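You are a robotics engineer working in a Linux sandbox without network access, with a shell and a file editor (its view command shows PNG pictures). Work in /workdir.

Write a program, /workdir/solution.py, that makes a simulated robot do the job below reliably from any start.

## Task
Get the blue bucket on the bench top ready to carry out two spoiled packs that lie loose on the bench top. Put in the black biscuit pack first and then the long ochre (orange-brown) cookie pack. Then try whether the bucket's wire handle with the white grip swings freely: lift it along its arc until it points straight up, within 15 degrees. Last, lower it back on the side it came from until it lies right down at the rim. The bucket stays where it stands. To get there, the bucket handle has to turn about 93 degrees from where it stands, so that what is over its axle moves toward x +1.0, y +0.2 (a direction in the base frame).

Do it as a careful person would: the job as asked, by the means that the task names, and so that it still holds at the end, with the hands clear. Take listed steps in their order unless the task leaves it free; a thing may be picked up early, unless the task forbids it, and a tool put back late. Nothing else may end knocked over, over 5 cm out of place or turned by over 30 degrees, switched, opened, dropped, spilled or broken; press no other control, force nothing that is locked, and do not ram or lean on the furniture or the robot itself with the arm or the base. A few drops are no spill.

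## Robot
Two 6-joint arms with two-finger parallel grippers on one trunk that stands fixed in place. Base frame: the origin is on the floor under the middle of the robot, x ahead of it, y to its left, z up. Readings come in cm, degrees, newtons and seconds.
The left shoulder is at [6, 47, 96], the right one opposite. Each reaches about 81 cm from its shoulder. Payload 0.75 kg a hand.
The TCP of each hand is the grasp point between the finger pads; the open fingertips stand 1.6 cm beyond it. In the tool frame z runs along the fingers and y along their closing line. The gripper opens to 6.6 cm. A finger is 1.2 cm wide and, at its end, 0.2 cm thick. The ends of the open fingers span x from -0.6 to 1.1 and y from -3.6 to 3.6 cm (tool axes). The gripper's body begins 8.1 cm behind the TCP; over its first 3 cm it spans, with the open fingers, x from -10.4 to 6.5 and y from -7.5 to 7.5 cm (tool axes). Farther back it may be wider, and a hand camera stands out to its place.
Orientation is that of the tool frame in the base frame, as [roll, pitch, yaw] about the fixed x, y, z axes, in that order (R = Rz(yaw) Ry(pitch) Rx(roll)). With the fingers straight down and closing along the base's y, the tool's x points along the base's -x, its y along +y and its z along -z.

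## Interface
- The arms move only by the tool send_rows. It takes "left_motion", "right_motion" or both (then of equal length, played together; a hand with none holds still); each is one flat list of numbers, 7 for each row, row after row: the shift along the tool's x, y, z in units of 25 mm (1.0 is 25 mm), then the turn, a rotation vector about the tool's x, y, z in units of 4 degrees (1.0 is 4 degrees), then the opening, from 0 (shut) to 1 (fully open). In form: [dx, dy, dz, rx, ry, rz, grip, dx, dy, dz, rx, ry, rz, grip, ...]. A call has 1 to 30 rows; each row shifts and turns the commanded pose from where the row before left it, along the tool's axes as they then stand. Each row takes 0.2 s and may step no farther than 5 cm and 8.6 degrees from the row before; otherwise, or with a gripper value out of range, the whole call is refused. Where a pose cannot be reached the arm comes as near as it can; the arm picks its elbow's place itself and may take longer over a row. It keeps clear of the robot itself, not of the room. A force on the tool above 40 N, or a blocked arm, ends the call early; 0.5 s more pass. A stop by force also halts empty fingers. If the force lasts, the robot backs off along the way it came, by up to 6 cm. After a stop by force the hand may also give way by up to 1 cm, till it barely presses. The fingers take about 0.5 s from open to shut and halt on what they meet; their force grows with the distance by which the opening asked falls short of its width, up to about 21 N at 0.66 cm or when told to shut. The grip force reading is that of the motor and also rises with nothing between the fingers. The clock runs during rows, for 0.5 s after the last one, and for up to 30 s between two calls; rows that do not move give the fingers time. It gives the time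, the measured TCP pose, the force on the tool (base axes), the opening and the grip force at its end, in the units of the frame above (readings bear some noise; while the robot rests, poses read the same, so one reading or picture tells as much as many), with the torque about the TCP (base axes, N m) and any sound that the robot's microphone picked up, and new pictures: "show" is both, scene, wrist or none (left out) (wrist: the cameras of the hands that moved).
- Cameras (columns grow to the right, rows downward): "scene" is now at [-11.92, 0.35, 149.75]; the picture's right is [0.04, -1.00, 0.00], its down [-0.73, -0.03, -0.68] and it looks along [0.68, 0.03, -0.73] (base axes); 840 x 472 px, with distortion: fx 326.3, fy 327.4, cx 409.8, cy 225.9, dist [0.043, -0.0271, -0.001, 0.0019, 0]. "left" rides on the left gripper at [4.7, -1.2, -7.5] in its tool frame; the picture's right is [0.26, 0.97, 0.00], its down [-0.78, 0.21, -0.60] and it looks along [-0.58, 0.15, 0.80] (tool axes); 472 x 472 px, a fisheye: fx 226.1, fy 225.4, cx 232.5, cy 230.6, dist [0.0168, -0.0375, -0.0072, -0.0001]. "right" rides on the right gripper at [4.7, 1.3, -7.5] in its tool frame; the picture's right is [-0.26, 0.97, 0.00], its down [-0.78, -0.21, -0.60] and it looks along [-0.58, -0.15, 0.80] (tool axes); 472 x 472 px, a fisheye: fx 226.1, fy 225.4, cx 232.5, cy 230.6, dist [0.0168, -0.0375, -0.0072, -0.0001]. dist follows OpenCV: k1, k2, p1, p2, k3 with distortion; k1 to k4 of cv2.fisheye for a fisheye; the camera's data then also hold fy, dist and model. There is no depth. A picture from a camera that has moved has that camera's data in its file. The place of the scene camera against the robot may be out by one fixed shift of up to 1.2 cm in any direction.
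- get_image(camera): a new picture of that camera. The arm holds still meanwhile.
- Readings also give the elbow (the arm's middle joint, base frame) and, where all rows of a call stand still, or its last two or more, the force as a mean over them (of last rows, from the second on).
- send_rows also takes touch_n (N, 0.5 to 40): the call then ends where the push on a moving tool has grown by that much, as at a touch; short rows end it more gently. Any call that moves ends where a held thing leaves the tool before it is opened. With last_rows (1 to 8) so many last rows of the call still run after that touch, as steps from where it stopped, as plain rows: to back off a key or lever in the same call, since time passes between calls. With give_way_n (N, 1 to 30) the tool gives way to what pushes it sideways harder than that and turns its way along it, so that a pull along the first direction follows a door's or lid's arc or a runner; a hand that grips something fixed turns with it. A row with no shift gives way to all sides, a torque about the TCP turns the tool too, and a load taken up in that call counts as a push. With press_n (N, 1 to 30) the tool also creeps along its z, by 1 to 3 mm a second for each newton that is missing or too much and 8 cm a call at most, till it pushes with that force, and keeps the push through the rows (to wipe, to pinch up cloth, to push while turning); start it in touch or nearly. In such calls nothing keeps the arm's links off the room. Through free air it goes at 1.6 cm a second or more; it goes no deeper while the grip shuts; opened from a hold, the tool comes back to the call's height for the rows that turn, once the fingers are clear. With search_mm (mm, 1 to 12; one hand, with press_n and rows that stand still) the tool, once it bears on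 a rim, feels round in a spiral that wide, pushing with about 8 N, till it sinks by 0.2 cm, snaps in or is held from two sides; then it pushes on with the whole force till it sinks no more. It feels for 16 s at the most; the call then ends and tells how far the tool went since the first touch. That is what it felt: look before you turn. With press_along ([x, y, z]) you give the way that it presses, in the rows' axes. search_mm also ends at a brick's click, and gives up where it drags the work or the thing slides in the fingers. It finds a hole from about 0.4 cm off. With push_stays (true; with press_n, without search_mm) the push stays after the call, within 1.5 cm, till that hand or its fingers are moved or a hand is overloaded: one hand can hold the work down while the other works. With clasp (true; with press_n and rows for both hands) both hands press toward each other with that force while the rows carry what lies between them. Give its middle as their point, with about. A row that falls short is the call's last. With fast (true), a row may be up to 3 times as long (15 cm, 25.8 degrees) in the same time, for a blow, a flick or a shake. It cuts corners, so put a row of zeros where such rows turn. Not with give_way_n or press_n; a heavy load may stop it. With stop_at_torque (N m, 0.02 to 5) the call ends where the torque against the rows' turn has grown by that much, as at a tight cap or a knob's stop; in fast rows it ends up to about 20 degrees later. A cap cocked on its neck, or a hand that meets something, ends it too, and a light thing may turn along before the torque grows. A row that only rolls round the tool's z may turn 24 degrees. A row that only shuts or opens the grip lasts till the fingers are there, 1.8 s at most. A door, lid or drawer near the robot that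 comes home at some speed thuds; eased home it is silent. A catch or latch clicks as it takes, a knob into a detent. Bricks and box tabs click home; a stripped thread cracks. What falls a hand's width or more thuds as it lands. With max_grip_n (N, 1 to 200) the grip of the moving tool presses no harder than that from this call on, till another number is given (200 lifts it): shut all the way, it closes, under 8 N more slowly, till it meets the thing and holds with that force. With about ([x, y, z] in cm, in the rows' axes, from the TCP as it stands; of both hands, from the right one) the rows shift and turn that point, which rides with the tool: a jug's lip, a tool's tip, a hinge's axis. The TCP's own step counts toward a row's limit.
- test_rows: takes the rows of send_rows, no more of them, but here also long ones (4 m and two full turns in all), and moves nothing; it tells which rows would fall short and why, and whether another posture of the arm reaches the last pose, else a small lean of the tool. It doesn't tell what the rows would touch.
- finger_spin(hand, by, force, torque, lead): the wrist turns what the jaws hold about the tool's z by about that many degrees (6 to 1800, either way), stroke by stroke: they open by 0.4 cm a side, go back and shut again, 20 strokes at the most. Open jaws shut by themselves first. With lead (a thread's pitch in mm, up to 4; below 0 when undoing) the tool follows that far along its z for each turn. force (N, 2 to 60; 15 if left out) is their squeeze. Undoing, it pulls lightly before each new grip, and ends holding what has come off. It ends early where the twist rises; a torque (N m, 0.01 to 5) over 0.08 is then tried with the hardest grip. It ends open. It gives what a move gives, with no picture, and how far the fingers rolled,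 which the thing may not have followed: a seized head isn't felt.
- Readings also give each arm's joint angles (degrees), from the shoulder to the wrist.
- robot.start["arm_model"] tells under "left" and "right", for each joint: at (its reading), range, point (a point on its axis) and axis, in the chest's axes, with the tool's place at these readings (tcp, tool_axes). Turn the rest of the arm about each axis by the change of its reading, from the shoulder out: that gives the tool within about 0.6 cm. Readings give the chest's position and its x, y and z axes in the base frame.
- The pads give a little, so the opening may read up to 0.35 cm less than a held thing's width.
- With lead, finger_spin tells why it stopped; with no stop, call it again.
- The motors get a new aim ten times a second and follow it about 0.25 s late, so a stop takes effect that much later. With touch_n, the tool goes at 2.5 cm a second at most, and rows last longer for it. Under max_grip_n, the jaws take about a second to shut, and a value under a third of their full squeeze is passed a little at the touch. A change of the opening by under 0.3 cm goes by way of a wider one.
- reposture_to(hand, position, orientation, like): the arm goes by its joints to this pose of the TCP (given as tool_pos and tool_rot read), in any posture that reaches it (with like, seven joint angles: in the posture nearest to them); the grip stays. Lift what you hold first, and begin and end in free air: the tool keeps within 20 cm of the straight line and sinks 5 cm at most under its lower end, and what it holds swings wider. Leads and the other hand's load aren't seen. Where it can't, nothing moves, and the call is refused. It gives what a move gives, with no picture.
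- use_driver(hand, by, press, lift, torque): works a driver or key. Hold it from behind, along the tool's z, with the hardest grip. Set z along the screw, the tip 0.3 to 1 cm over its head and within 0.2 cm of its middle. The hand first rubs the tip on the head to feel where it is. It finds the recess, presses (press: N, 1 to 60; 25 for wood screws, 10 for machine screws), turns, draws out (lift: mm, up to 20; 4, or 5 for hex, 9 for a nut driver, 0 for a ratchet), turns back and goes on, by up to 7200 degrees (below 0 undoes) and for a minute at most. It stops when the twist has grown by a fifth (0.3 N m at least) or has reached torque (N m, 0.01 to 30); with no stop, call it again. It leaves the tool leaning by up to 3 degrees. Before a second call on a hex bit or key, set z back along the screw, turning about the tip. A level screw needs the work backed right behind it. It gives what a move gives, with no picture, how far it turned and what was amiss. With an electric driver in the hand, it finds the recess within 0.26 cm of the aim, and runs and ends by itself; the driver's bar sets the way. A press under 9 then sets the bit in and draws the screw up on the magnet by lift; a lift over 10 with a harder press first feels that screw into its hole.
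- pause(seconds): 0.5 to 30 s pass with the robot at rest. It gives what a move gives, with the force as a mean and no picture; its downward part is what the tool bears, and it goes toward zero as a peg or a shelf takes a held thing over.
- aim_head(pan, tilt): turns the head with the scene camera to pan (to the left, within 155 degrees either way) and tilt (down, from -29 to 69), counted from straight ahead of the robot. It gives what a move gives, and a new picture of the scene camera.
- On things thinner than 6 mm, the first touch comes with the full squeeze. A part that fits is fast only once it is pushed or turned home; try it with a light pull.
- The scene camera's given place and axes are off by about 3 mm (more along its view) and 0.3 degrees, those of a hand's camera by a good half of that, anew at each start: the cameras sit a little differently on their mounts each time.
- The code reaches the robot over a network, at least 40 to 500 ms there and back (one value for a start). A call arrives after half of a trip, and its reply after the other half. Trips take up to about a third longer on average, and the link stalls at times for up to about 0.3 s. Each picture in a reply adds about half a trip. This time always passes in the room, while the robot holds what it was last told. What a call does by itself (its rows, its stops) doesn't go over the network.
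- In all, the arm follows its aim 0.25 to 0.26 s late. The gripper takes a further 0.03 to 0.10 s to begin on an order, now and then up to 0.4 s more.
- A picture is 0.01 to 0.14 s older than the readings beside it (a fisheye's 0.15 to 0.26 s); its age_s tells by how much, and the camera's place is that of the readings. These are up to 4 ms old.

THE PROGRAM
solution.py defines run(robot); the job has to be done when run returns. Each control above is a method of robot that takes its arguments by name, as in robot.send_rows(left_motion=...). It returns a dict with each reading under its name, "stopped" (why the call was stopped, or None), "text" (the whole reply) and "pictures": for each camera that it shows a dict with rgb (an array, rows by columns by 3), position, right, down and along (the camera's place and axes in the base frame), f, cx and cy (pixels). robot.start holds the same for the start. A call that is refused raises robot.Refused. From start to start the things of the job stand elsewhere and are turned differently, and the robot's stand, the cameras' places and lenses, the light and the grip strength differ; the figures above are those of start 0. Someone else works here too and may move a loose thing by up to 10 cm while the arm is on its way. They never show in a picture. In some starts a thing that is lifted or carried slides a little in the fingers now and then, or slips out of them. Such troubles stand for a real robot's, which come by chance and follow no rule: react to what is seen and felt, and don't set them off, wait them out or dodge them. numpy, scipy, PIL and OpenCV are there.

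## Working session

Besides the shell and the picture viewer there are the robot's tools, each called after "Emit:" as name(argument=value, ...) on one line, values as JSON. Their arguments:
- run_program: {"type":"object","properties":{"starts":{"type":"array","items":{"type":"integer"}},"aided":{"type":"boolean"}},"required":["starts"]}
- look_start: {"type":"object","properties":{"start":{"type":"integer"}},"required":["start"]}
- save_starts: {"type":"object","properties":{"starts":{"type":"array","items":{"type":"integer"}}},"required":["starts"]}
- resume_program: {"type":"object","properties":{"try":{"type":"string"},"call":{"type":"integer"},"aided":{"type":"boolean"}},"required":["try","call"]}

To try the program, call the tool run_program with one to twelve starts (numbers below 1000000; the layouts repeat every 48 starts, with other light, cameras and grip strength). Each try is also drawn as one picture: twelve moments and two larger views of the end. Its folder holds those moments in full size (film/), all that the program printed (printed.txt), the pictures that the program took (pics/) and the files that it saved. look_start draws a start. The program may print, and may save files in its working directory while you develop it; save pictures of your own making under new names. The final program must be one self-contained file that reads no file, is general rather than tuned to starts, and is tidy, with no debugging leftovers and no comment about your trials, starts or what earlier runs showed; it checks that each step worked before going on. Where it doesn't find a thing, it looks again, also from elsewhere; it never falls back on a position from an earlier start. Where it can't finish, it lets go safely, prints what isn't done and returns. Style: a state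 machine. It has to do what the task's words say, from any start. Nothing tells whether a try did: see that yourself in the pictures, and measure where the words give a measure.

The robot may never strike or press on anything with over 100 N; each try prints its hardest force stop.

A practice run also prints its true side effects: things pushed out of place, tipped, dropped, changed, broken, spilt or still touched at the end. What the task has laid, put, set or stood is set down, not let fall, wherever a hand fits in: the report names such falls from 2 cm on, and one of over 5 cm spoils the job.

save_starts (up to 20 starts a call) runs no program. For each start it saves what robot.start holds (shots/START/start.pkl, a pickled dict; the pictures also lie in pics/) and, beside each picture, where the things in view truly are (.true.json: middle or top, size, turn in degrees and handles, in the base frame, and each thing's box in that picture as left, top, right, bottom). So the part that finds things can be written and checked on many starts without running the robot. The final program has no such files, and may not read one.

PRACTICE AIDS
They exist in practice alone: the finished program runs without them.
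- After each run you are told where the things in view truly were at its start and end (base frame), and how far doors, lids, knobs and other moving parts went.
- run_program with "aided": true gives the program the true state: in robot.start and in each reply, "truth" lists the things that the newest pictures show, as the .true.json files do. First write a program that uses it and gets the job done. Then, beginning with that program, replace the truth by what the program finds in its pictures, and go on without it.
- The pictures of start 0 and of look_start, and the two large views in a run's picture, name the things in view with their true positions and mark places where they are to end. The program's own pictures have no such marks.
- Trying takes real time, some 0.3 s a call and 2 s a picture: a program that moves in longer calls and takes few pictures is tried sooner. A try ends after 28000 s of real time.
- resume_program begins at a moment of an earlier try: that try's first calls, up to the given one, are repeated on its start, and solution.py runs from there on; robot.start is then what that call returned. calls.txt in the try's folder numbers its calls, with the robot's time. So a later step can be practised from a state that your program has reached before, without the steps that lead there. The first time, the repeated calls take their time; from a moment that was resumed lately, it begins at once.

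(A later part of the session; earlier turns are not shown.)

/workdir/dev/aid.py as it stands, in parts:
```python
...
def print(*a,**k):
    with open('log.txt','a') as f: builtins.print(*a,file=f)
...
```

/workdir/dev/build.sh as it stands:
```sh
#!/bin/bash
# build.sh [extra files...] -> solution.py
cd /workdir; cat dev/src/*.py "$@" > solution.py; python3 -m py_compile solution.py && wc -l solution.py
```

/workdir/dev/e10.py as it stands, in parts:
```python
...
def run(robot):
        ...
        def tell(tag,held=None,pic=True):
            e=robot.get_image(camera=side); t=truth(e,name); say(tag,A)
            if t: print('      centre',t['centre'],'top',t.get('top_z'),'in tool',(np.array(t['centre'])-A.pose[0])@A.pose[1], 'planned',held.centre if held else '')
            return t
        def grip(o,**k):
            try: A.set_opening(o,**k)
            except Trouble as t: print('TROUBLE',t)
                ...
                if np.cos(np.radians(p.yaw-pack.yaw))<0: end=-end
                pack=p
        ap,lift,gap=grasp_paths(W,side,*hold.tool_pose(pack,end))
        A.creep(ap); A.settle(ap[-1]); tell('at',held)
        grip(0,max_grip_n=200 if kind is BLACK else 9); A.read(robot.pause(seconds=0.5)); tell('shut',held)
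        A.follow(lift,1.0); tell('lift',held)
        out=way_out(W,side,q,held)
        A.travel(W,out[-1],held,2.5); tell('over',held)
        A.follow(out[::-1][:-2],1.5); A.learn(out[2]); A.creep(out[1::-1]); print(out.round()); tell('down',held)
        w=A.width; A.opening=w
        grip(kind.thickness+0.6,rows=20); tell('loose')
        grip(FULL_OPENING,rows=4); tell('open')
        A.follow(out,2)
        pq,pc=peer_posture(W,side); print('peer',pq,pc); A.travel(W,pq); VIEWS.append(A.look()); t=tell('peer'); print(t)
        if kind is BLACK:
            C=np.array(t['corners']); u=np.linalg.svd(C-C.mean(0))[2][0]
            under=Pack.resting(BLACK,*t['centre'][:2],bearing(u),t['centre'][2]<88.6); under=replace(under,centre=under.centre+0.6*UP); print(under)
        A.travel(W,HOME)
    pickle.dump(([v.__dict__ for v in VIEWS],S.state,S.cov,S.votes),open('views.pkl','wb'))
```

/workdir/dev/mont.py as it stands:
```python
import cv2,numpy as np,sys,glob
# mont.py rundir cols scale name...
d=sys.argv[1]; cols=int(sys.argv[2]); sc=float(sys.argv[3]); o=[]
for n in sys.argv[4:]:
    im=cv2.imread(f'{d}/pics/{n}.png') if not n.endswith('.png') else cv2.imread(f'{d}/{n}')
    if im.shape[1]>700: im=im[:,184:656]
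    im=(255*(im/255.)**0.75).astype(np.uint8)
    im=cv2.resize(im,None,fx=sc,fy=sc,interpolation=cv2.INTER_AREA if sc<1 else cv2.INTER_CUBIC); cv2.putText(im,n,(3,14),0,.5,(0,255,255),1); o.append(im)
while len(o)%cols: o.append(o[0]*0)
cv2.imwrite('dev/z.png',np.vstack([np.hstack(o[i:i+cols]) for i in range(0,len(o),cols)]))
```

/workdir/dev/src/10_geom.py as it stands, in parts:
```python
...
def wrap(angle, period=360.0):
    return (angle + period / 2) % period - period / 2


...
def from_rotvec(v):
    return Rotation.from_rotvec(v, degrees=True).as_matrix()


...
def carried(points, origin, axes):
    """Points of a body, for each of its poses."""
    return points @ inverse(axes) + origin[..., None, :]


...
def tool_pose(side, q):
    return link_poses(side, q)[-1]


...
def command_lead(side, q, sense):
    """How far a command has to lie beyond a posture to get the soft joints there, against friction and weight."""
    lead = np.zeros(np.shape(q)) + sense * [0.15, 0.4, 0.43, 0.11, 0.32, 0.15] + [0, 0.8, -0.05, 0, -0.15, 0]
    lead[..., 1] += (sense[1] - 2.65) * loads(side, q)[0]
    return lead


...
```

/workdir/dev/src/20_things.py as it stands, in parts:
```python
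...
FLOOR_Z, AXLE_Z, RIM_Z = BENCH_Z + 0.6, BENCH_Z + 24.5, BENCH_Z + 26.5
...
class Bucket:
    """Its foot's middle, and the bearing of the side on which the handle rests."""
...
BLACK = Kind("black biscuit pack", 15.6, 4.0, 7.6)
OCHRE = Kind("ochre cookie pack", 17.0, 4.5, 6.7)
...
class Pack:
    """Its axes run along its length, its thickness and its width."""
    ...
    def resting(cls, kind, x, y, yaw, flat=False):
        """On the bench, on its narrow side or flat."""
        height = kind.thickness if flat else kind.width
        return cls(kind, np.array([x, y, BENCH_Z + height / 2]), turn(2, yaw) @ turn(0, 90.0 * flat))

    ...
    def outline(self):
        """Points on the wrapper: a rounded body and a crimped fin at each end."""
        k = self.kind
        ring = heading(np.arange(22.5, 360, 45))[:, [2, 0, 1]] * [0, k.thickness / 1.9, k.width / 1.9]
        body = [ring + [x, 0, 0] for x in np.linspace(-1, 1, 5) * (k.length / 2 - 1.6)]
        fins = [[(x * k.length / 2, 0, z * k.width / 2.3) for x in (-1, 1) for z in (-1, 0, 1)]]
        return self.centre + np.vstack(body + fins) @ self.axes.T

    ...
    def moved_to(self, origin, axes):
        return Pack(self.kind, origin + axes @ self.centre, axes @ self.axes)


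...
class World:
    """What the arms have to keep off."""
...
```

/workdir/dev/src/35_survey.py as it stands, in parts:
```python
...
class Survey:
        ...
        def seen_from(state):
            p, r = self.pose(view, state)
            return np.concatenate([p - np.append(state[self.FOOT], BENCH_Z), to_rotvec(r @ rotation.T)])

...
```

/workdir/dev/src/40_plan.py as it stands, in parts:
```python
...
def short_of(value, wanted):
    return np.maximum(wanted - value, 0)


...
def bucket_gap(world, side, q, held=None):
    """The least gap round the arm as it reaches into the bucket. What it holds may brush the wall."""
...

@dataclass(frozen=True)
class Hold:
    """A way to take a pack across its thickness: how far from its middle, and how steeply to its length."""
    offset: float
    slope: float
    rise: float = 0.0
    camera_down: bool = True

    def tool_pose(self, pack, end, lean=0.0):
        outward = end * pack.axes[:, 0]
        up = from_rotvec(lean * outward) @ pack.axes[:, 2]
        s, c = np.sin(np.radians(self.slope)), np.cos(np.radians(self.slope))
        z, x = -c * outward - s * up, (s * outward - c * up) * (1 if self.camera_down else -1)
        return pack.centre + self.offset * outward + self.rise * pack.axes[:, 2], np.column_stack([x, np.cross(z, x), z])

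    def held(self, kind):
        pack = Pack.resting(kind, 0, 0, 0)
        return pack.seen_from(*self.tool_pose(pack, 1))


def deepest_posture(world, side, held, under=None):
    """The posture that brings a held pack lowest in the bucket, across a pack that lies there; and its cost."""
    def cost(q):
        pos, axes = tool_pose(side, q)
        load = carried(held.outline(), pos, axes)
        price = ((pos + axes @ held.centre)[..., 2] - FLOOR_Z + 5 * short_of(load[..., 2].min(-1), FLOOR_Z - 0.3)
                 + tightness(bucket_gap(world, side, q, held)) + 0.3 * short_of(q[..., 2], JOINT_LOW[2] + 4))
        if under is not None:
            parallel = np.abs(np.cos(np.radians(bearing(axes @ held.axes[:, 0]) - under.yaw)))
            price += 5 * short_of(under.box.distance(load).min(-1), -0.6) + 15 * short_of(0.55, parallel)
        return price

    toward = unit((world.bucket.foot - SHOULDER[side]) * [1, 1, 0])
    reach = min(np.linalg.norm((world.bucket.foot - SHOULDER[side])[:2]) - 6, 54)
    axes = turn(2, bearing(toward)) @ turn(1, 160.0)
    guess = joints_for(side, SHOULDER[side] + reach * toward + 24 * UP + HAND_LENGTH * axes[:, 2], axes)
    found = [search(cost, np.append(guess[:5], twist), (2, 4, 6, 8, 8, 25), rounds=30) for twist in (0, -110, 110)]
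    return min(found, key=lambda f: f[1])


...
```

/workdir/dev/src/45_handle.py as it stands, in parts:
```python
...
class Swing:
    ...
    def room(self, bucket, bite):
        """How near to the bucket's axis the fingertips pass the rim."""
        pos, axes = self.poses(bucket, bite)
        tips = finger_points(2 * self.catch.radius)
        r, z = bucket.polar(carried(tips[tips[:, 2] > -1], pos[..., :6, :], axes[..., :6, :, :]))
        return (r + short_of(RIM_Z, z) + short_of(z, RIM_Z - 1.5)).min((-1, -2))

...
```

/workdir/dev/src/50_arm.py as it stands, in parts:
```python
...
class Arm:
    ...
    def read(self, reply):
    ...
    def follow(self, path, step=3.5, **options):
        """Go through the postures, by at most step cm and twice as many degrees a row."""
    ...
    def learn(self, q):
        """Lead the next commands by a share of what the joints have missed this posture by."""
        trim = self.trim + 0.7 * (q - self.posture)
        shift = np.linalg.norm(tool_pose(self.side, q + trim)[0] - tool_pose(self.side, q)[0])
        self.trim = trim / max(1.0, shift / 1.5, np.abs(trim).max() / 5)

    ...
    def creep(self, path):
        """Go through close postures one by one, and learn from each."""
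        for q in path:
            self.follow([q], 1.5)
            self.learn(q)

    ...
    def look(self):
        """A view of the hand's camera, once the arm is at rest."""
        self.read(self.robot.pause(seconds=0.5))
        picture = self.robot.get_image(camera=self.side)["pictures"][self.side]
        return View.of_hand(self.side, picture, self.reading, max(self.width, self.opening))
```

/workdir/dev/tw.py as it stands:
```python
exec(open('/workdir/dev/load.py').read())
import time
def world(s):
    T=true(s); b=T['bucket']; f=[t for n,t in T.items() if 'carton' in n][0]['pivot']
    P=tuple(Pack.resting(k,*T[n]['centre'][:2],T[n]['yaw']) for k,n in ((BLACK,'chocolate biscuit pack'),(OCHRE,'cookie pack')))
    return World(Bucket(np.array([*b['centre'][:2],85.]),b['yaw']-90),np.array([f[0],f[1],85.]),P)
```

```bash
cd /workdir; for s in 6 29; do echo == $s; tail -n +5 runs/021_start$s/log.txt | grep -v "^ *\[" | sed -e 's/ trim .*//' | cut -c1-200; done; ls runs/021_start6/pics/*.png | xargs -n1 basename | tr '\n' ' '
```

```text
== 6
Hold(offset=3.5, slope=75, rise=2.2, camera_down=False) [4.3906181234681725, -0.06963484391061825] 7.697526076003806 6.798333811804994
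Hold(offset=3.5, slope=75, rise=2.2, camera_down=True) [4.390618123468175, 3.8307701515069503] 9.12796729735299 8.228451641319225
Hold(offset=4, slope=60, rise=2.2, camera_down=True) [4.390618123468177, -1.2722820372710832] 8.16887593282812 7.269028432549874
Hold(offset=0, slope=90, rise=2.2, camera_down=True) [4.387987008486318, 4.378501353533347] 9.175586649508116 8.275609767568653
seen [ 36.99 -34.05  88.8 ] 162.80991707064678 -> (array([ 36.41, -34.04,  88.8 ]), np.float64(168.72424288779408))
seen [ 36.41 -34.04  88.8 ] 168.72424288779408 -> (array([ 36.42, -33.92,  88.8 ]), np.float64(168.0069788846776))
at right t 95.8 p [ 32.92 -33.33  91.02] err  f [1.4, 2.2, 7.5] w 6.6 0.2 q [  34.   -9.  132.  -14.   47. -125.]
      centre [36.1, -33.8, 88.7] top None in tool [ 2.5  -0.19  3.08] planned [2.81 0.   3.03]
shut right t 98.8 p [ 32.88 -33.39  90.93] err  f [-0.1, -0.6, 3.9] w 2.36 23.0 q [  34.   -9.  132.  -14.   47. -125.]
      centre [36.0, -33.9, 88.7] top 92.7 in tool [ 2.48 -0.15  2.96] planned [2.81 0.   3.03]
lift right t 101.6 p [ 32.9  -33.25  95.92] err  f [0.1, -1.2, -10.7] w 2.24 23.8 q [  34.  -14.  126.  -13.   59. -128.]
      centre [35.2, -33.6, 92.5] top 97.9 in tool [ 1.37 -0.18  3.9 ] planned [2.81 0.   3.03]
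over right t 113.6 p [ 46.42  -1.17 128.24] err  f [-15.2, -15.9, -17.9] w 2.26 24.2 q [ 48.  30.  21.   1.  67. -16.]
      centre [48.7, 0.8, 125.5] top 133.3 in tool [ 1.06 -0.16  3.93] planned [2.81 0.   3.03]
down right t 121.8 p [47.09  0.24 97.09] err  f [26.0, 27.7, 6.3] w 2.28 24.1 q [ 49.  45.  39.   0.  75. -16.]
      centre [48.0, 0.3, 93.3] top 101.6 in tool [ 0.92 -0.41  3.77] planned [2.81 0.   3.03]
loose right t 127.2 p [47.02  0.14 97.24] err  f [2.6, 2.3, -5.0] w 4.6 0.0 q [ 49.  45.  40.  -0.  74. -16.]
      centre [51.1, 1.8, 87.6] top 89.7 in tool [ 0.38 -1.94 10.42] planned 
open right t 128.9 p [47.01  0.14 97.27] err  f [9.8, 11.8, 0.4] w 6.6 0.0 q [ 49.  45.  39.  -0.  74. -16.]
      centre [51.1, 1.8, 87.6] top 89.7 in tool [ 0.39 -1.95 10.45] planned 
peer [ 46.91  36.18  26.04   9.56  65.24 167.79] 2.0770927212434063
peer right t 142.0 p [ 48.49   2.6  117.68] err  f [11.0, 10.1, 10.6] w 6.6 0.1 q [ 47.  37.  27.  10.  65. 168.]
      centre [51.1, 1.8, 87.6] top 89.7 in tool [-23.54   2.01  18.81] planned 
{'name': 'chocolate biscuit pack', 'centre': [51.1, 1.8, 87.6], 'corners': [[56.5, -5.0, 87.8], [52.5, 10.2, 88.0], [45.7, 8.5, 87.3], [49.7, -6.7, 87.4]], 'top_z': 89.7}
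Pack(kind=Kind(name='black biscuit pack', length=15.6, thickness=4.0, width=7.6), centre=array([51.1,  1.8, 87.6]), axes=array([[-0.26, -0.  ,  0.97],
Hold(offset=3, slope=70, rise=1.2, camera_down=False) [-9.0, 3.540850167400805] 8.19062710735389 7.291448190946738
Hold(offset=3, slope=70, rise=1.2, camera_down=True) [4.390618123468178, -9.0] 9.203607718233714 8.303760306949926
Hold(offset=0, slope=90, rise=1.2, camera_down=True) [4.390618123468173, -9.0] 9.584819231373356 8.683954672726728
seen [37.03 42.06 88.35] 168.79615748732718 -> (array([35.68, 42.33, 88.35]), np.float64(169.08551386945928))
seen [35.68 42.33 88.35] 169.08551386945928 -> (array([35.84, 42.3 , 88.35]), np.float64(169.29083107612843))
at left t 167.3 p [38.74 41.76 89.47] err  f [4.1, -0.1, 7.0] w 6.6 0.1 q [ -9.  16. 104.   0.  80.   1.]
      centre [36.6, 43.0, 88.3] top None in tool [1.79 0.83 1.89] planned [2.41 0.   2.15]
shut left t 172.2 p [38.62 41.8  89.22] err  f [1.8, -0.8, 4.0] w 2.74 7.0 q [ -9.  16. 104.   0.  80.   1.]
      centre [36.5, 42.7, 88.3] top 91.6 in tool [1.8  0.5  1.64] planned [2.41 0.   2.15]
lift left t 174.5 p [38.63 41.89 94.34] err  f [-1.9, -0.1, -10.5] w 2.52 7.1 q [ -9.  12. 100.   0.  89.   1.]
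      centre [36.6, 42.8, 93.1] top 96.8 in tool [1.6  0.53 1.92] planned [2.41 0.   2.15]
over left t 186.4 p [ 44.72   1.25 127.17] err  f [-10.1, 13.9, -12.7] w 2.36 7.0 q [-50.  24.  32.  -1.  65. -24.]
      centre [45.6, 0.1, 124.1] top 132.3 in tool [1.74 0.73 2.82] planned [2.41 0.   2.15]
down left t 194.6 p [47.13  1.08 96.15] err  f [5.8, -7.7, 6.7] w 2.32 6.7 q [-48.  42.  48.  -0.  69. -24.]
      centre [46.3, 1.1, 93.0] top 101.3 in tool [1.78 0.15 2.72] planned [2.41 0.   2.15]
loose left t 201.0 p [46.98  1.15 95.95] err  f [-15.7, 17.0, -7.1] w 5.08 0.1 q [-48.  41.  48.  -1.  69. -24.]
      centre [46.9, 0.4, 93.1] top 101.0 in tool [ 0.72 -0.26  2.84] planned 
open left t 203.8 p [47.    1.12 95.97] err  f [-7.9, 8.0, -3.9] w 6.56 0.3 q [-48.  41.  48.  -1.  69. -24.]
      centre [46.7, -0.1, 92.9] top 100.5 in tool [ 0.83 -0.73  3.13] planned 
peer [-50.05  36.35  25.13  10.38  72.5  165.82] 1.4426134340464596
peer left t 218.1 p [ 49.13   0.81 117.09] err  f [8.8, -9.3, 10.7] w 6.56 0.0 q [-50.  36.  27.  10.  72. 166.]
      centre [46.5, -3.2, 91.8] top 97.2 in tool [-18.39   4.3   17.49] planned 
{'name': 'cookie pack', 'centre': [46.5, -3.2, 91.8], 'corners': [[54.5, -4.1, 94.1], [43.7, 3.8, 88.8], [38.2, -0.1, 89.9], [49.8, -10.1, 95.0]], 'top_z': 97.2}
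== 29
Hold(offset=3.5, slope=75, rise=2.2, camera_down=False) [4.390618123468171, -1.2806665331397353] 7.957722049482956 7.058237192675946
Hold(offset=3.5, slope=75, rise=2.2, camera_down=True) [4.390618123468172, -1.2806665331397353] 10.082047274206895 9.18258651293138
Hold(offset=4, slope=60, rise=2.2, camera_down=True) [4.390618123468176, -1.2999392667126386] 9.108350311329199 8.206510599484957
Hold(offset=0, slope=90, rise=2.2, camera_down=True) [-0.8824305118309486, 2.9148919635423542] 9.793286857753303 8.893009123190055
seen [ 39.61 -23.94  88.8 ] 167.19112433353038 -> (array([ 40.29, -31.38,  88.8 ]), np.float64(-0.971633499139627))
seen [ 40.29 -31.38  88.8 ] -0.971633499139627 -> (array([ 39.97, -30.56,  88.8 ]), np.float64(-1.2322770006993244))
at right t 93.6 p [ 36.58 -30.47  90.96] err  f [2.7, 2.5, 7.5] w 6.59 0.1 q [  33.   -2.  124.  -12.   46. -138.]
      centre [39.6, -31.0, 88.7] top None in tool [2.34 0.46 2.97] planned [2.81 0.   3.03]
shut right t 96.7 p [ 36.54 -30.56  90.8 ] err  f [-1.9, -1.8, 1.9] w 2.16 30.1 q [  33.   -2.  124.  -12.   46. -138.]
      centre [39.6, -30.9, 88.8] top 93.1 in tool [2.46 0.26 2.72] planned [2.81 0.   3.03]
lift right t 99.5 p [ 36.17 -30.52  95.93] err  f [-2.0, -1.0, -10.6] w 2.16 31.2 q [  33.   -7.  119.  -10.   56. -141.]
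      centre [39.1, -30.9, 93.9] top 98.4 in tool [2.33 0.34 2.69] planned [2.81 0.   3.03]
over right t 112.2 p [ 46.66  -2.41 128.25] err  f [-17.9, -18.2, -22.2] w 2.12 29.3 q [48. 27. 25. -0. 67.  2.]
      centre [47.7, -1.7, 125.1] top 133.7 in tool [ 2.12 -0.35  2.62] planned [2.81 0.   3.03]
down right t 120.3 p [48.39  0.81 96.46] err  f [-3.3, -5.0, -0.4] w 2.09 29.2 q [48. 49. 33.  0. 76. -1.]
      centre [48.0, -0.1, 93.3] top 100.8 in tool [ 2.06 -0.26  2.58] planned [2.81 0.   3.03]
loose right t 126.0 p [48.27  0.83 95.97] err  f [1.2, -1.2, 2.2] w 4.61 0.2 q [48. 50. 33.  0. 76. -2.]
      centre [49.2, 2.2, 89.1] top 93.0 in tool [0.98 0.19 6.99] planned 
open right t 127.9 p [48.27  0.83 95.94] err  f [1.0, 1.0, 1.3] w 6.59 0.1 q [48. 50. 33.  0. 75. -2.]
      centre [49.2, 2.2, 89.1] top 93.0 in tool [0.97 0.19 6.97] planned 
peer [ 48.16  36.05  26.64  -1.36  62.02 161.02] 3.0719688194432613
peer right t 140.2 p [ 50.05   1.77 118.4 ] err  f [8.2, 8.3, 10.5] w 6.59 0.0 q [ 48.  36.  28.  -2.  62. 161.]
      centre [49.2, 2.2, 89.1] top 93.0 in tool [-22.16  -9.41  16.73] planned 
{'name': 'chocolate biscuit pack', 'centre': [49.2, 2.2, 89.1], 'corners': [[54.2, 8.4, 92.6], [53.7, 8.7, 89.8], [44.1, -3.9, 86.3], [44.6, -4.3, 89.1]], 'top_z': 93.0}
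Pack(kind=Kind(name='black biscuit pack', length=15.6, thickness=4.0, width=7.6), centre=array([49.2,  2.2, 89.4]), axes=array([[-0.61,  0.8 ,  0.  ],
Hold(offset=3, slope=70, rise=1.2, camera_down=False) [3.5585867960950655, 4.390618123468166] 9.421277917490906 9.379873896281879
Hold(offset=3, slope=70, rise=1.2, camera_down=True) [3.2309067023687774, 4.3906181234681725] 9.416739634902163 8.517681643789672
Hold(offset=0, slope=90, rise=1.2, camera_down=True) [4.37573173567545, 4.390618123468177] 10.032333560766926 9.132825348349598
seen [36.31 33.01 88.35] -3.395679040680301 -> (array([36.71, 32.45, 88.35]), np.float64(-5.500440403545344))
seen [36.71 32.45 88.35] -5.500440403545344 -> (array([36.73, 32.49, 88.35]), np.float64(-5.051997110047646))
at left t 167.1 p [33.71 32.79 89.5 ] err  f [-1.1, -2.1, 5.7] w 6.59 0.1 q [-33.  -9. 137.  16.  36. -40.]
      centre [36.6, 33.3, 88.3] top None in tool [-2.25  0.76  2.11] planned [-2.41  0.    2.15]
shut left t 172.7 p [33.71 32.91 89.31] err  f [-0.8, 1.2, 3.0] w 2.84 6.0 q [-33.  -9. 137.  16.  36. -40.]
      centre [36.7, 32.9, 88.3] top 91.6 in tool [-2.47  0.24  1.96] planned [-2.41  0.    2.15]
lift left t 175.4 p [33.55 32.71 94.59] err  f [1.9, -1.9, -10.7] w 2.74 6.1 q [-33. -15. 131.  12.  47. -34.]
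      centre [36.5, 32.5, 93.4] top 96.9 in tool [-2.38  0.1   2.12] planned [-2.41  0.    2.15]
over left t 187.2 p [ 44.86   4.21 121.66] err  f [1.0, -0.2, 4.3] w 2.74 5.7 q [-46.  25.  33.  -4.  77. -11.]
      centre [47.3, 2.4, 121.1] top 126.8 in tool [-1.87  0.32  2.44] planned [-2.41  0.    2.15]
down left t 195.1 p [48.21  2.85 96.47] err  f [4.4, -6.8, 11.1] w 2.74 5.4 q [-46.  42.  45.  -1.  73.  -8.]
      centre [50.3, 1.1, 95.4] top 99.0 in tool [-2.24 -0.01  1.89] planned [-2.41  0.    2.15]
loose left t 200.8 p [48.34  3.19 95.82] err  f [1.0, -2.7, 7.0] w 5.11 0.1 q [-46.  43.  46.  -0.  74.  -8.]
      centre [50.0, 0.9, 95.6] top 99.7 in tool [-2.51 -0.77  1.08] planned 
open left t 202.7 p [48.52  3.53 95.12] err  f [-21.2, 20.8, -5.0] w 6.59 0.0 q [-46.  43.  46.   0.  74.  -8.]
      centre [50.4, -0.2, 95.6] top 100.6 in tool [-3.73 -1.81  0.72] planned 
peer [-46.9   36.18  25.46  -2.53  69.63 166.32] 1.5369244742631853
peer left t 215.9 p [ 48.92  -0.26 117.84] err  f [-6.9, 7.8, -2.1] w 6.59 0.1 q [-47.  36.  25.  -2.  70. 166.]
      centre [50.2, -0.4, 95.7] top 100.8 in tool [-15.07  -5.38  15.36] planned 
{'name': 'cookie pack', 'centre': [50.2, -0.4, 95.7], 'corners': [[56.7, -6.3, 96.0], [46.9, 7.3, 94.6], [43.2, 4.2, 94.4], [53.6, -7.8, 96.5]], 'top_z': 100.8}
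000_left.png 000_right.png 000_scene.png 001_scene.png 005_left.png 009_left.png 013_left.png 017_left.png 025_right.png 029_right.png 033_right.png 037_right.png 043_right.png 047_right.png 054_right.png 058_right.png 060_right.png 064_right.png 069_right.png 072_right.png 074_right.png 080_right.png 081_right.png 088_left.png 092_left.png 098_left.png 102_left.png 104_left.png 108_left.png 113_left.png 115_left.png 118_left.png 124_left.png 125_left.png 
```

```bash
cd /workdir
python3 - <<'EOF'
exec(open('/workdir/dev/load.py').read())
for s in (6,29):
    L=pickle.load(open(f'/workdir/runs/021_start{s}/reads.pkl','rb'))
    print(s,'max F',[ (round(r[1]),round(np.linalg.norm(r[5]))) for r in L if np.linalg.norm(r[5])>30])
    for side in ('right','left'):
        K=[r for r in L if r[0]==side][1:]
        E=[]
        for a,b in zip(K,K[1:]):
            if a[3] is None or np.allclose(a[3],b[3]): continue
            exp=b[3]-command_lead(side,a[2],a[4]); e=tool_pose(side,a[2])[0]-tool_pose(side,exp)[0]; E.append(e)
            if side=='right' and 110<a[1]<135: print('  ',a[1],a[2].round(1),a[4],(a[2]-exp).round(1),e,round(np.linalg.norm(a[5])))
        print(side,np.mean(E,0),np.std(E,0))
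EOF
python3 dev/mont.py runs/021_start6 4 0.7 058_right 069_right 072_right 080_right 102_left 113_left 118_left 124_left; cp dev/z.png dev/m0.png;  python3 dev/mont.py runs/021_start29 4 0.7 $(ls runs/021_start29/pics/*.png | xargs -n1 basename | sed s/.png// | awk 'NR==16||NR==19||NR==20||NR==22||NR==27||NR==30||NR==32||NR==33'); python3 -c "
import cv2,numpy as np; cv2.imwrite('/workdir/dev/z.png',np.vstack([cv2.imread('/workdir/dev/m0.png'),cv2.imread('/workdir/dev/z.png')]))"
```

```text
6 max F [(120, 33), (122, 39)]
   113.6 [ 47.1  29.7  21.3   3.6  66.9 -12.2] [-1.  1. -1.  1.  1.  1.] [ 0.3  1.9 -3.1 -0.7  2.   0.4] [ 0.08  0.26 -0.4 ] 28
   119.1 [ 46.5  44.6  35.    3.2  70.7 -13. ] [-1.  1.  1. -1.  1. -1.] [-0.3  0.3  0.  -0.1  0.4 -0.1] [ 0.2  -0.32 -0.47] 19
   120.2 [ 46.9  46.4  34.8   3.3  72.  -11.9] [ 1.  1.  1. -1.  1.  1.] [-0.1  1.1 -1.1 -0.1  1.2 -0.1] [ 0.07 -0.15 -0.68] 33
   121.8 [ 47.6  45.2  38.9   3.   74.2 -12.8] [ 1. -1.  1. -1.  1. -1.] [-0.   0.1 -0.9 -0.1  0.8  0.2] [ 0.02 -0.06  0.37] 39
   133.9 [ 46.6  28.1  22.7   4.3  64.9 -12.7] [-1. -1. -1.  1. -1. -1.] [-0.2  0.7 -2.5 -0.1  0.8  0.1] [ 0.03 -0.25  0.84] 30
right [ 0.04  0.08 -0.21] [0.26 0.28 0.43]
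left [ 0.03 -0.06 -0.19] [0.31 0.21 0.46]
29 max F [(112, 34), (203, 30)]
   112.2 [48.1 27.4 25.2 -2.1 66.  -0.3] [-1.  1. -1. -1. -1.  1.] [-0.  -0.2  0.9 -0.1 -0.3 -0. ] [ 0.1   0.04 -0.39] 34
   117.5 [49.2 47.3 29.6 -2.1 69.4 -3.2] [1. 1. 1. 1. 1. 1.] [ 0.2  0.   0.5 -0.4 -0.1  0.3] [-0.09  0.02 -0.37] 4
   118.8 [49.  48.7 29.6 -1.9 70.3 -3.4] [-1.  1.  1.  1.  1. -1.] [ 0.1  0.1  0.2 -0.5  0.2  0.5] [-0.04 -0.07 -0.25] 7
   120.3 [48.8 49.5 32.9 -1.8 74.7 -3.9] [-1.  1.  1.  1.  1. -1.] [-0.1  0.4 -0.4 -0.4  0.7  0.2] [ 0.11 -0.24 -0.31] 6
   133.0 [48.3 27.1 24.2 -1.7 66.2 -0.9] [-1. -1. -1.  1.  1.  1.] [ 0.1 -0.2 -0.3 -0.   0.4 -0.4] [-0.21 -0.14  0.35] 6
right [-0.01  0.04 -0.27] [0.21 0.25 0.37]
left [-0.04  0.04 -0.13] [0.11 0.14 0.33]
```

View /workdir/dev/z.png

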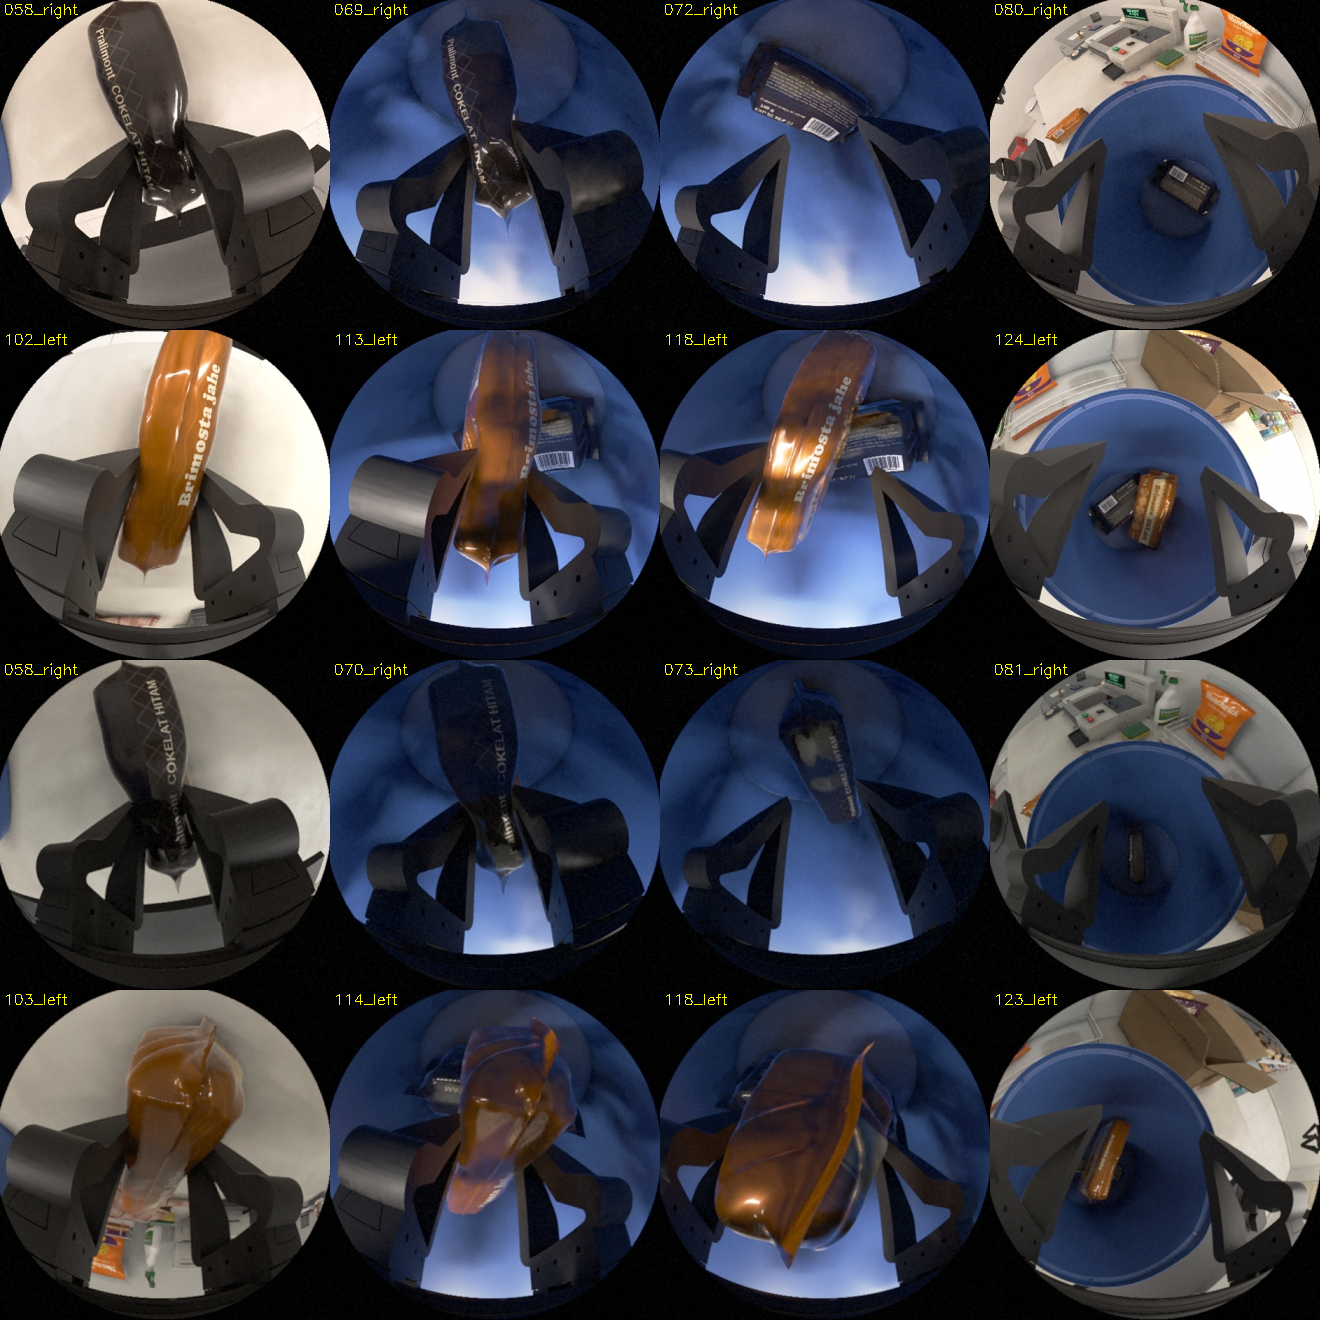

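```bash
cd /workdir; python3 - <<'EOF'
p='dev/src/40_plan.py'; s=open(p).read()
old=s[s.index("@dataclass(frozen=True)\nclass Hold"):s.index("def deepest_posture")]
new='''@dataclass(frozen=True)
class Hold:
    """A way to take a pack across its thickness, over its middle: how steeply the hand comes along its length."""
    slope: float
    camera_down: bool = True
    depth: float = 2.2

    def tool_pose(self, pack, end, lean=0.0):
        outward = end * pack.axes[:, 0]
        up = from_rotvec(lean * outward) @ pack.axes[:, 2]
        s, c = np.sin(np.radians(self.slope)), np.cos(np.radians(self.slope))
        z, x = -c * outward - s * up, (s * outward - c * up) * (1 if self.camera_down else -1)
        pos = pack.centre + c * outward + (pack.kind.width / 2 - self.depth) * pack.axes[:, 2]
        return pos, np.column_stack([x, np.cross(z, x), z])

    def held(self, kind):
        pack = Pack.resting(kind, 0, 0, 0)
        return pack.seen_from(*self.tool_pose(pack, 1))


'''
s=s.replace(old,new)
s=s.replace('''    """The posture that brings a held pack lowest in the bucket, across a pack that lies there; and its cost."""
    def cost(q):
        pos, axes = tool_pose(side, q)
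        load = carried(held.outline(), pos, axes)
        price = ((pos + axes @ held.centre)[..., 2] - FLOOR_Z + 5 * short_of(load[..., 2].min(-1), FLOOR_Z - 0.3)
''','''    """The posture in which to let a pack slide off the fingers in the bucket, across a pack that lies there.

    Its cost is the height of the lower fingertip over the floor, and more where the arm has little room.
    """
    tips = np.array([(0.25, k * held.kind.thickness / 2, 1.6) for k in (1, -1)])

    def cost(q):
        pos, axes = tool_pose(side, q)
        load = carried(held.outline(), pos, axes)
        price = (carried(tips, pos, axes)[..., 2].min(-1) - FLOOR_Z + 5 * short_of(load[..., 2].min(-1), FLOOR_Z - 0.3)
''')
open(p,'w').write(s)
s=open('dev/e10.py').read()
import re
s=re.sub(r"HOLDS=.*\n","HOLDS={k:(Hold(90),Hold(70),Hold(70,False)) for k in (BLACK,OCHRE)}\n",s)
s=s.replace("A.follow(out[::-1][:-2],1.5); A.learn(out[2]); A.creep(out[1::-1]); print(out.round());","A.follow(out[::-1][:-2],1.5); A.follow(out[1::-1],0.7); print(q,tool_pose(side,q)[0],held.moved_to(*tool_pose(side,q)).axes[2]);")
s=s.replace("grip(kind.thickness+0.6,rows=20); tell('loose')","grip(kind.thickness-1,rows=5); grip(kind.thickness+0.7,rows=30); tell('loose')")
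s=s.replace("        A.follow(out,2)\n","        A.follow(out[:4],2); VIEWS.append(A.look()); A.follow(out[4:8],2); VIEWS.append(A.look()); A.follow(out[8:],2)\n")
open('dev/e10.py','w').write(s)
EOF
cat > dev/t1.py <<'EOF'
exec(open('/workdir/dev/tw.py').read())
for D in (50,56,60,63,65,67):
    W=World(Bucket(np.array([6+D*.707,-47+D*.707,85.]),0),np.array([100,-47,85.]))
    print(D)
    for h in (Hold(90),Hold(70),Hold(70,False),Hold(50),Hold(50,False)):
        t=time.time(); held=h.held(BLACK); q,c=deepest_posture(W,'right',held); t1=time.time()-t
        p=held.moved_to(*tool_pose('right',q))
        print('  ',h,'cost %.1f com %.1f low %.1f gap %.1f elev %.0f roll %.0f yaw %.0f'%(c,p.centre[2]-FLOOR_Z,p.outline()[:,2].min()-FLOOR_Z,bucket_gap(W,'right',q,held),np.degrees(np.arcsin(abs(p.axes[2,0]))),np.degrees(np.arcsin(abs(p.axes[2,1]))),wrap(p.yaw-45,180)),q.round())
EOF
OMP_NUM_THREADS=1 python3 dev/t1.py; dev/build.sh dev/aid.py dev/e10.py
```

```text
50
   Hold(slope=90, camera_down=True, depth=2.2) cost 4.3 com 3.5 low -0.2 gap 1.0 elev 0 roll 5 yaw -45 [  45.   32.   72.    3.   72. -136.]
   Hold(slope=70, camera_down=True, depth=2.2) cost 5.1 com 4.5 low -0.3 gap 1.0 elev 10 roll 8 yaw 35 [ 44.  26.  82.   0.  60. -38.]
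   Hold(slope=70, camera_down=False, depth=2.2) cost 5.0 com 4.3 low -0.3 gap 1.0 elev 8 roll 9 yaw 58 [ 44.  30.  76.   7.  61. 116.]
   Hold(slope=50, camera_down=True, depth=2.2) cost 6.1 com 5.8 low -0.3 gap 1.0 elev 25 roll 18 yaw -32 [47. 25. 83.  5. 49. 43.]
   Hold(slope=50, camera_down=False, depth=2.2) cost 6.4 com 6.0 low -0.3 gap 1.0 elev 27 roll 20 yaw -51 [  44.   23.   86.   -0.   48. -116.]
56
   Hold(slope=90, camera_down=True, depth=2.2) cost 6.7 com 6.0 low 1.7 gap 1.0 elev 5 roll 5 yaw 41 [ 44.  33.  66.  -0.  74. -42.]
   Hold(slope=70, camera_down=True, depth=2.2) cost 6.8 com 6.2 low 0.8 gap 1.0 elev 17 roll 10 yaw 70 [ 44.  33.  66.   0.  71. -74.]
   Hold(slope=70, camera_down=False, depth=2.2) cost 6.7 com 6.0 low -0.2 gap 1.0 elev 25 roll 5 yaw 45 [ 44.  33.  66.  -0.  74. -44.]
   Hold(slope=50, camera_down=True, depth=2.2) cost 7.0 com 6.4 low -0.3 gap 1.0 elev 30 roll 11 yaw -45 [44. 33. 66. -0. 67. 52.]
   Hold(slope=50, camera_down=False, depth=2.2) cost 7.1 com 6.6 low -0.3 gap 1.0 elev 33 roll 14 yaw 67 [ 46.  33.  67.   3.  65. 104.]
60
   Hold(slope=90, camera_down=True, depth=2.2) cost 8.0 com 7.4 low 2.5 gap 1.0 elev 11 roll 7 yaw 31 [ 44.  39.  54.   0.  75. -32.]
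   Hold(slope=70, camera_down=True, depth=2.2) cost 8.0 com 7.3 low 2.5 gap 1.0 elev 10 roll 6 yaw -30 [46. 40. 53.  0. 76. 33.]
   Hold(slope=70, camera_down=False, depth=2.2) cost 8.0 com 7.4 low 0.7 gap 1.0 elev 30 roll 7 yaw 36 [ 44.  39.  54.  -0.  75. -34.]
   Hold(slope=50, camera_down=True, depth=2.2) cost 8.0 com 7.3 low 0.6 gap 1.0 elev 29 roll 7 yaw 27 [ 44.  39.  54.  -0.  74. -33.]
   Hold(slope=50, camera_down=False, depth=2.2) cost 8.1 com 7.6 low -0.3 gap 1.0 elev 47 roll 10 yaw -59 [47. 41. 51.  0. 76. 51.]
63
   Hold(slope=90, camera_down=True, depth=2.2) cost 9.1 com 8.6 low 3.4 gap 1.0 elev 15 roll 9 yaw 31 [ 44.  46.  41.  -0.  77. -31.]
   Hold(slope=70, camera_down=True, depth=2.2) cost 9.1 com 8.5 low 4.3 gap 1.0 elev 5 roll 9 yaw -28 [46. 45. 41.  0. 76. 31.]
   Hold(slope=70, camera_down=False, depth=2.2) cost 9.1 com 8.7 low 1.6 gap 1.0 elev 34 roll 9 yaw -35 [46. 45. 41.  0. 76. 31.]
   Hold(slope=50, camera_down=True, depth=2.2) cost 9.1 com 8.4 low 2.2 gap 1.0 elev 25 roll 9 yaw -24 [46. 45. 41.  0. 76. 30.]
   Hold(slope=50, camera_down=False, depth=2.2) cost 9.1 com 8.7 low 0.5 gap 1.0 elev 54 roll 9 yaw -41 [46. 45. 41.  0. 77. 31.]
65
   Hold(slope=90, camera_down=True, depth=2.2) cost 10.0 com 9.5 low 3.7 gap 1.0 elev 21 roll 9 yaw 26 [ 44.  49.  34.  -0.  74. -25.]
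   Hold(slope=70, camera_down=True, depth=2.2) cost 10.0 com 9.4 low 5.5 gap 1.0 elev 1 roll 9 yaw 22 [ 44.  49.  34.  -0.  74. -24.]
   Hold(slope=70, camera_down=False, depth=2.2) cost 10.0 com 9.5 low 2.1 gap 1.0 elev 40 roll 10 yaw 31 [ 44.  49.  35.   0.  74. -26.]
   Hold(slope=50, camera_down=True, depth=2.2) cost 10.0 com 9.2 low 3.6 gap 1.0 elev 19 roll 9 yaw 19 [ 44.  49.  34.  -0.  74. -24.]
   Hold(slope=50, camera_down=False, depth=2.2) cost 10.0 com 9.6 low 1.4 gap 1.0 elev 59 roll 10 yaw 41 [ 44.  48.  35.   0.  74. -26.]
67
   Hold(slope=90, camera_down=True, depth=2.2) cost 11.2 com 10.9 low 4.3 gap 1.0 elev 29 roll 13 yaw -27 [46. 49. 35.  1. 65. 24.]
   Hold(slope=70, camera_down=True, depth=2.2) cost 11.2 com 10.7 low 6.0 gap 1.0 elev 9 roll 12 yaw 22 [ 44.  49.  35.  -0.  65. -24.]
   Hold(slope=70, camera_down=False, depth=2.2) cost 11.3 com 11.0 low 3.1 gap 1.0 elev 46 roll 12 yaw 32 [ 44.  51.  29.  -0.  70. -24.]
   Hold(slope=50, camera_down=True, depth=2.2) cost 11.2 com 10.6 low 5.8 gap 1.0 elev 10 roll 12 yaw 17 [ 44.  49.  35.  -0.  65. -23.]
   Hold(slope=50, camera_down=False, depth=2.2) cost 11.2 com 11.1 low 2.9 gap 1.0 elev 66 roll 13 yaw -52 [46. 49. 35.  0. 65. 25.]
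1285 solution.py
```

Emit:
run_program(starts=[6,19,24], aided=true)

```text
start 6: the program ran to its end; ended at 232 s after 114 calls; force stops 0; side effects: chocolate biscuit pack was let fall 5 cm into its place; picture: runs/022_start6/film.png
truly, at the start (base frame, cm): chocolate biscuit pack middle [36.1, -33.8, 88.7], turned 168.0 degrees; bucket middle [48.5, 0.9, 98.2], turned 159.0 degrees; cookie pack middle [36.6, 43.0, 88.3], turned 169.0 degrees; bucket handle middle [53.3, 13.3, 108.8], turned to 93.0 degrees (shut 93.0, open -93.0); stock carton left flap middle [58.8, -37.0, 108.6], turned to 52.3 degrees (shut -90.0, open 60.0)
truly, at the end (base frame, cm): chocolate biscuit pack middle [45.9, 3.9, 89.1]; bucket middle [48.6, 0.9, 98.2], turned 159.0 degrees; cookie pack middle [45.5, -0.8, 91.7]; bucket handle middle [53.3, 13.3, 108.8], turned to 93.0 degrees (shut 93.0, open -93.0); stock carton left flap middle [58.8, -37.0, 108.6], turned to 52.3 degrees (shut -90.0, open 60.0); clear key middle [69.0, 49.5, 93.3], slid to -0.0 (shut 0.0, open 0.3); print key middle [69.0, 54.5, 93.3], slid to -0.0 (shut 0.0, open 0.3)
truly, parts that move: bucket handle turns from 93 (shut) to -93 (open) degrees: 93 at the start, 93 to 93 on the way, 93 at the end; stock carton left flap turns from -90 (shut) to 60 (open) degrees: 52.3 at the start, 52.3 to 52.3 on the way, 52.3 at the end; clear key slides from 0 (shut) to 3 (open) mm: -0 at the start, -0 to -0 on the way, -0 at the end; print key slides from 0 (shut) to 3 (open) mm: -0 at the start, -0 to -0 on the way, -0 at the end; stock carton back flap turns from -90 (shut) to 60 (open) degrees: 38.2 at the start, 38.2 to 38.2 on the way, 38.2 at the end; station power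 switch turns from -12 (shut) to 12 (open) degrees: 12 at the start, 12 to 12 on the way, 12 at the end

start 19: the program crashed; ended at 98 s after 48 calls; force stops 0; side effects: none; picture: runs/022_start19/film.png
truly, at the start (base frame, cm): chocolate biscuit pack middle [47.6, -19.6, 88.7], turned 12.0 degrees; bucket middle [48.6, 1.6, 98.2], turned 177.0 degrees; cookie pack middle [34.9, 30.3, 88.3], turned -102.0 degrees; bucket handle middle [49.4, 14.8, 108.8], turned to 93.0 degrees (shut 93.0, open -93.0); stock carton left flap middle [58.8, -37.0, 108.6], turned to 52.3 degrees (shut -90.0, open 60.0); clear key middle [69.0, 49.5, 93.3], slid to -0.0 (shut 0.0, open 0.3)
truly, at the end (base frame, cm): chocolate biscuit pack middle [53.9, -21.1, 87.2]; bucket middle [48.6, 1.6, 98.2], turned 177.0 degrees; cookie pack middle [34.9, 30.3, 88.3], turned -102.0 degrees; bucket handle middle [49.4, 14.8, 108.8], turned to 93.0 degrees (shut 93.0, open -93.0); stock carton left flap middle [58.8, -37.0, 108.6], turned to 52.3 degrees (shut -90.0, open 60.0); stock carton back flap middle [82.0, -20.9, 110.1], turned to 38.2 degrees (shut -90.0, open 60.0); stock carton middle [82.0, -37.0, 94.9], turned 0.0 degrees; crisp bag middle [87.6, -37.0, 97.5], turned -90.0 degrees; clear key middle [69.0, 49.5, 93.3], slid to -0.0 (shut 0.0, open 0.3)
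truly, parts that move: bucket handle turns from 93 (shut) to -93 (open) degrees: 93 at the start, 93 to 93 on the way, 93 at the end; stock carton left flap turns from -90 (shut) to 60 (open) degrees: 52.3 at the start, 52.3 to 52.3 on the way, 52.3 at the end; clear key slides from 0 (shut) to 3 (open) mm: -0 at the start, -0 to -0 on the way, -0 at the end; print key slides from 0 (shut) to 3 (open) mm: -0 at the start, -0 to -0 on the way, -0 at the end; stock carton back flap turns from -90 (shut) to 60 (open) degrees: 38.2 at the start, 38.2 to 38.2 on the way, 38.2 at the end
Traceback (most recent call last):
  File "solution.py", line 1274, in run
    A.travel(W,out[-1],held,2.5); tell('over',held)
    ~~~~~~~~^^^^^^^^^^^^^^^^^^^^
  File "solution.py", line 1183, in travel
    self.follow(path[1:], step)
    ~~~~~~~~~~~^^^^^^^^^^^^^^^^
  File "solution.py", line 1150, in follow
    self.send(batch, np.full(len(batch), self.opening), **options)
    ~~~~~~~~~^^^^^^^^^^^^^^^^^^^^^^^^^^^^^^^^^^^^^^^^^^^^^^^^^^^^^
  File "solution.py", line 1130, in send
    raise Trouble(f"the {self.side} arm was stopped: {reply['stopped']}")
<run_path>.Trouble: the right arm was stopped: stopped in row 1 (right hand): the held thing left the tool; the commanded pose is now the measured one

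start 24: the program crashed; ended at 142 s after 69 calls; force stops 0; side effects: none; picture: runs/022_start24/film.png
truly, at the start (base frame, cm): chocolate biscuit pack middle [47.7, -29.7, 88.7], turned 81.0 degrees; bucket middle [47.5, -1.0, 98.2], turned 116.0 degrees; cookie pack middle [50.0, 38.8, 88.3], turned 108.0 degrees; bucket handle middle [59.4, 4.8, 108.8], turned to 93.0 degrees (shut 93.0, open -93.0); stock carton left flap middle [58.8, -37.0, 108.6], turned to 52.3 degrees (shut -90.0, open 60.0)
truly, at the end (base frame, cm): chocolate biscuit pack middle [47.7, -29.7, 88.7], turned 81.0 degrees; bucket middle [47.5, -1.0, 98.2], turned 116.0 degrees; cookie pack middle [50.0, 38.8, 88.3], turned 108.0 degrees; bucket handle middle [59.4, 4.8, 108.8], turned to 93.0 degrees (shut 93.0, open -93.0); stock carton left flap middle [58.8, -37.0, 108.6], turned to 52.3 degrees (shut -90.0, open 60.0); stock carton back flap middle [82.0, -20.9, 110.1], turned to 38.2 degrees (shut -90.0, open 60.0); checked cloth middle [63.5, 29.4, 86.9], its own corners [[60.6, 28.6, 85.1], [66.9, 22.8, 85.3], [57.6, 27.1, 85.2], [61.0, 42.9, 85.5]], 17% lying open; clear key middle [69.0, 49.5, 93.3], slid to -0.0 (shut 0.0, open 0.3)
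truly, parts that move: bucket handle turns from 93 (shut) to -93 (open) degrees: 93 at the start, 93 to 93 on the way, 93 at the end; stock carton left flap turns from -90 (shut) to 60 (open) degrees: 52.3 at the start, 52.3 to 52.3 on the way, 52.3 at the end; clear key slides from 0 (shut) to 3 (open) mm: -0 at the start, -0 to -0 on the way, -0 at the end; stock carton back flap turns from -90 (shut) to 60 (open) degrees: 38.2 at the start, 38.2 to 38.2 on the way, 38.2 at the end; stock carton front flap turns from -90 (shut) to 60 (open) degrees: 55.4 at the start, 55.4 to 55.4 on the way, 55.4 at the end
Traceback (most recent call last):
  File "solution.py", line 1282, in run
    C=np.array(t['corners']); u=np.linalg.svd(C-C.mean(0))[2][0]
               ~^^^^^^^^^^^
KeyError: 'corners'
```

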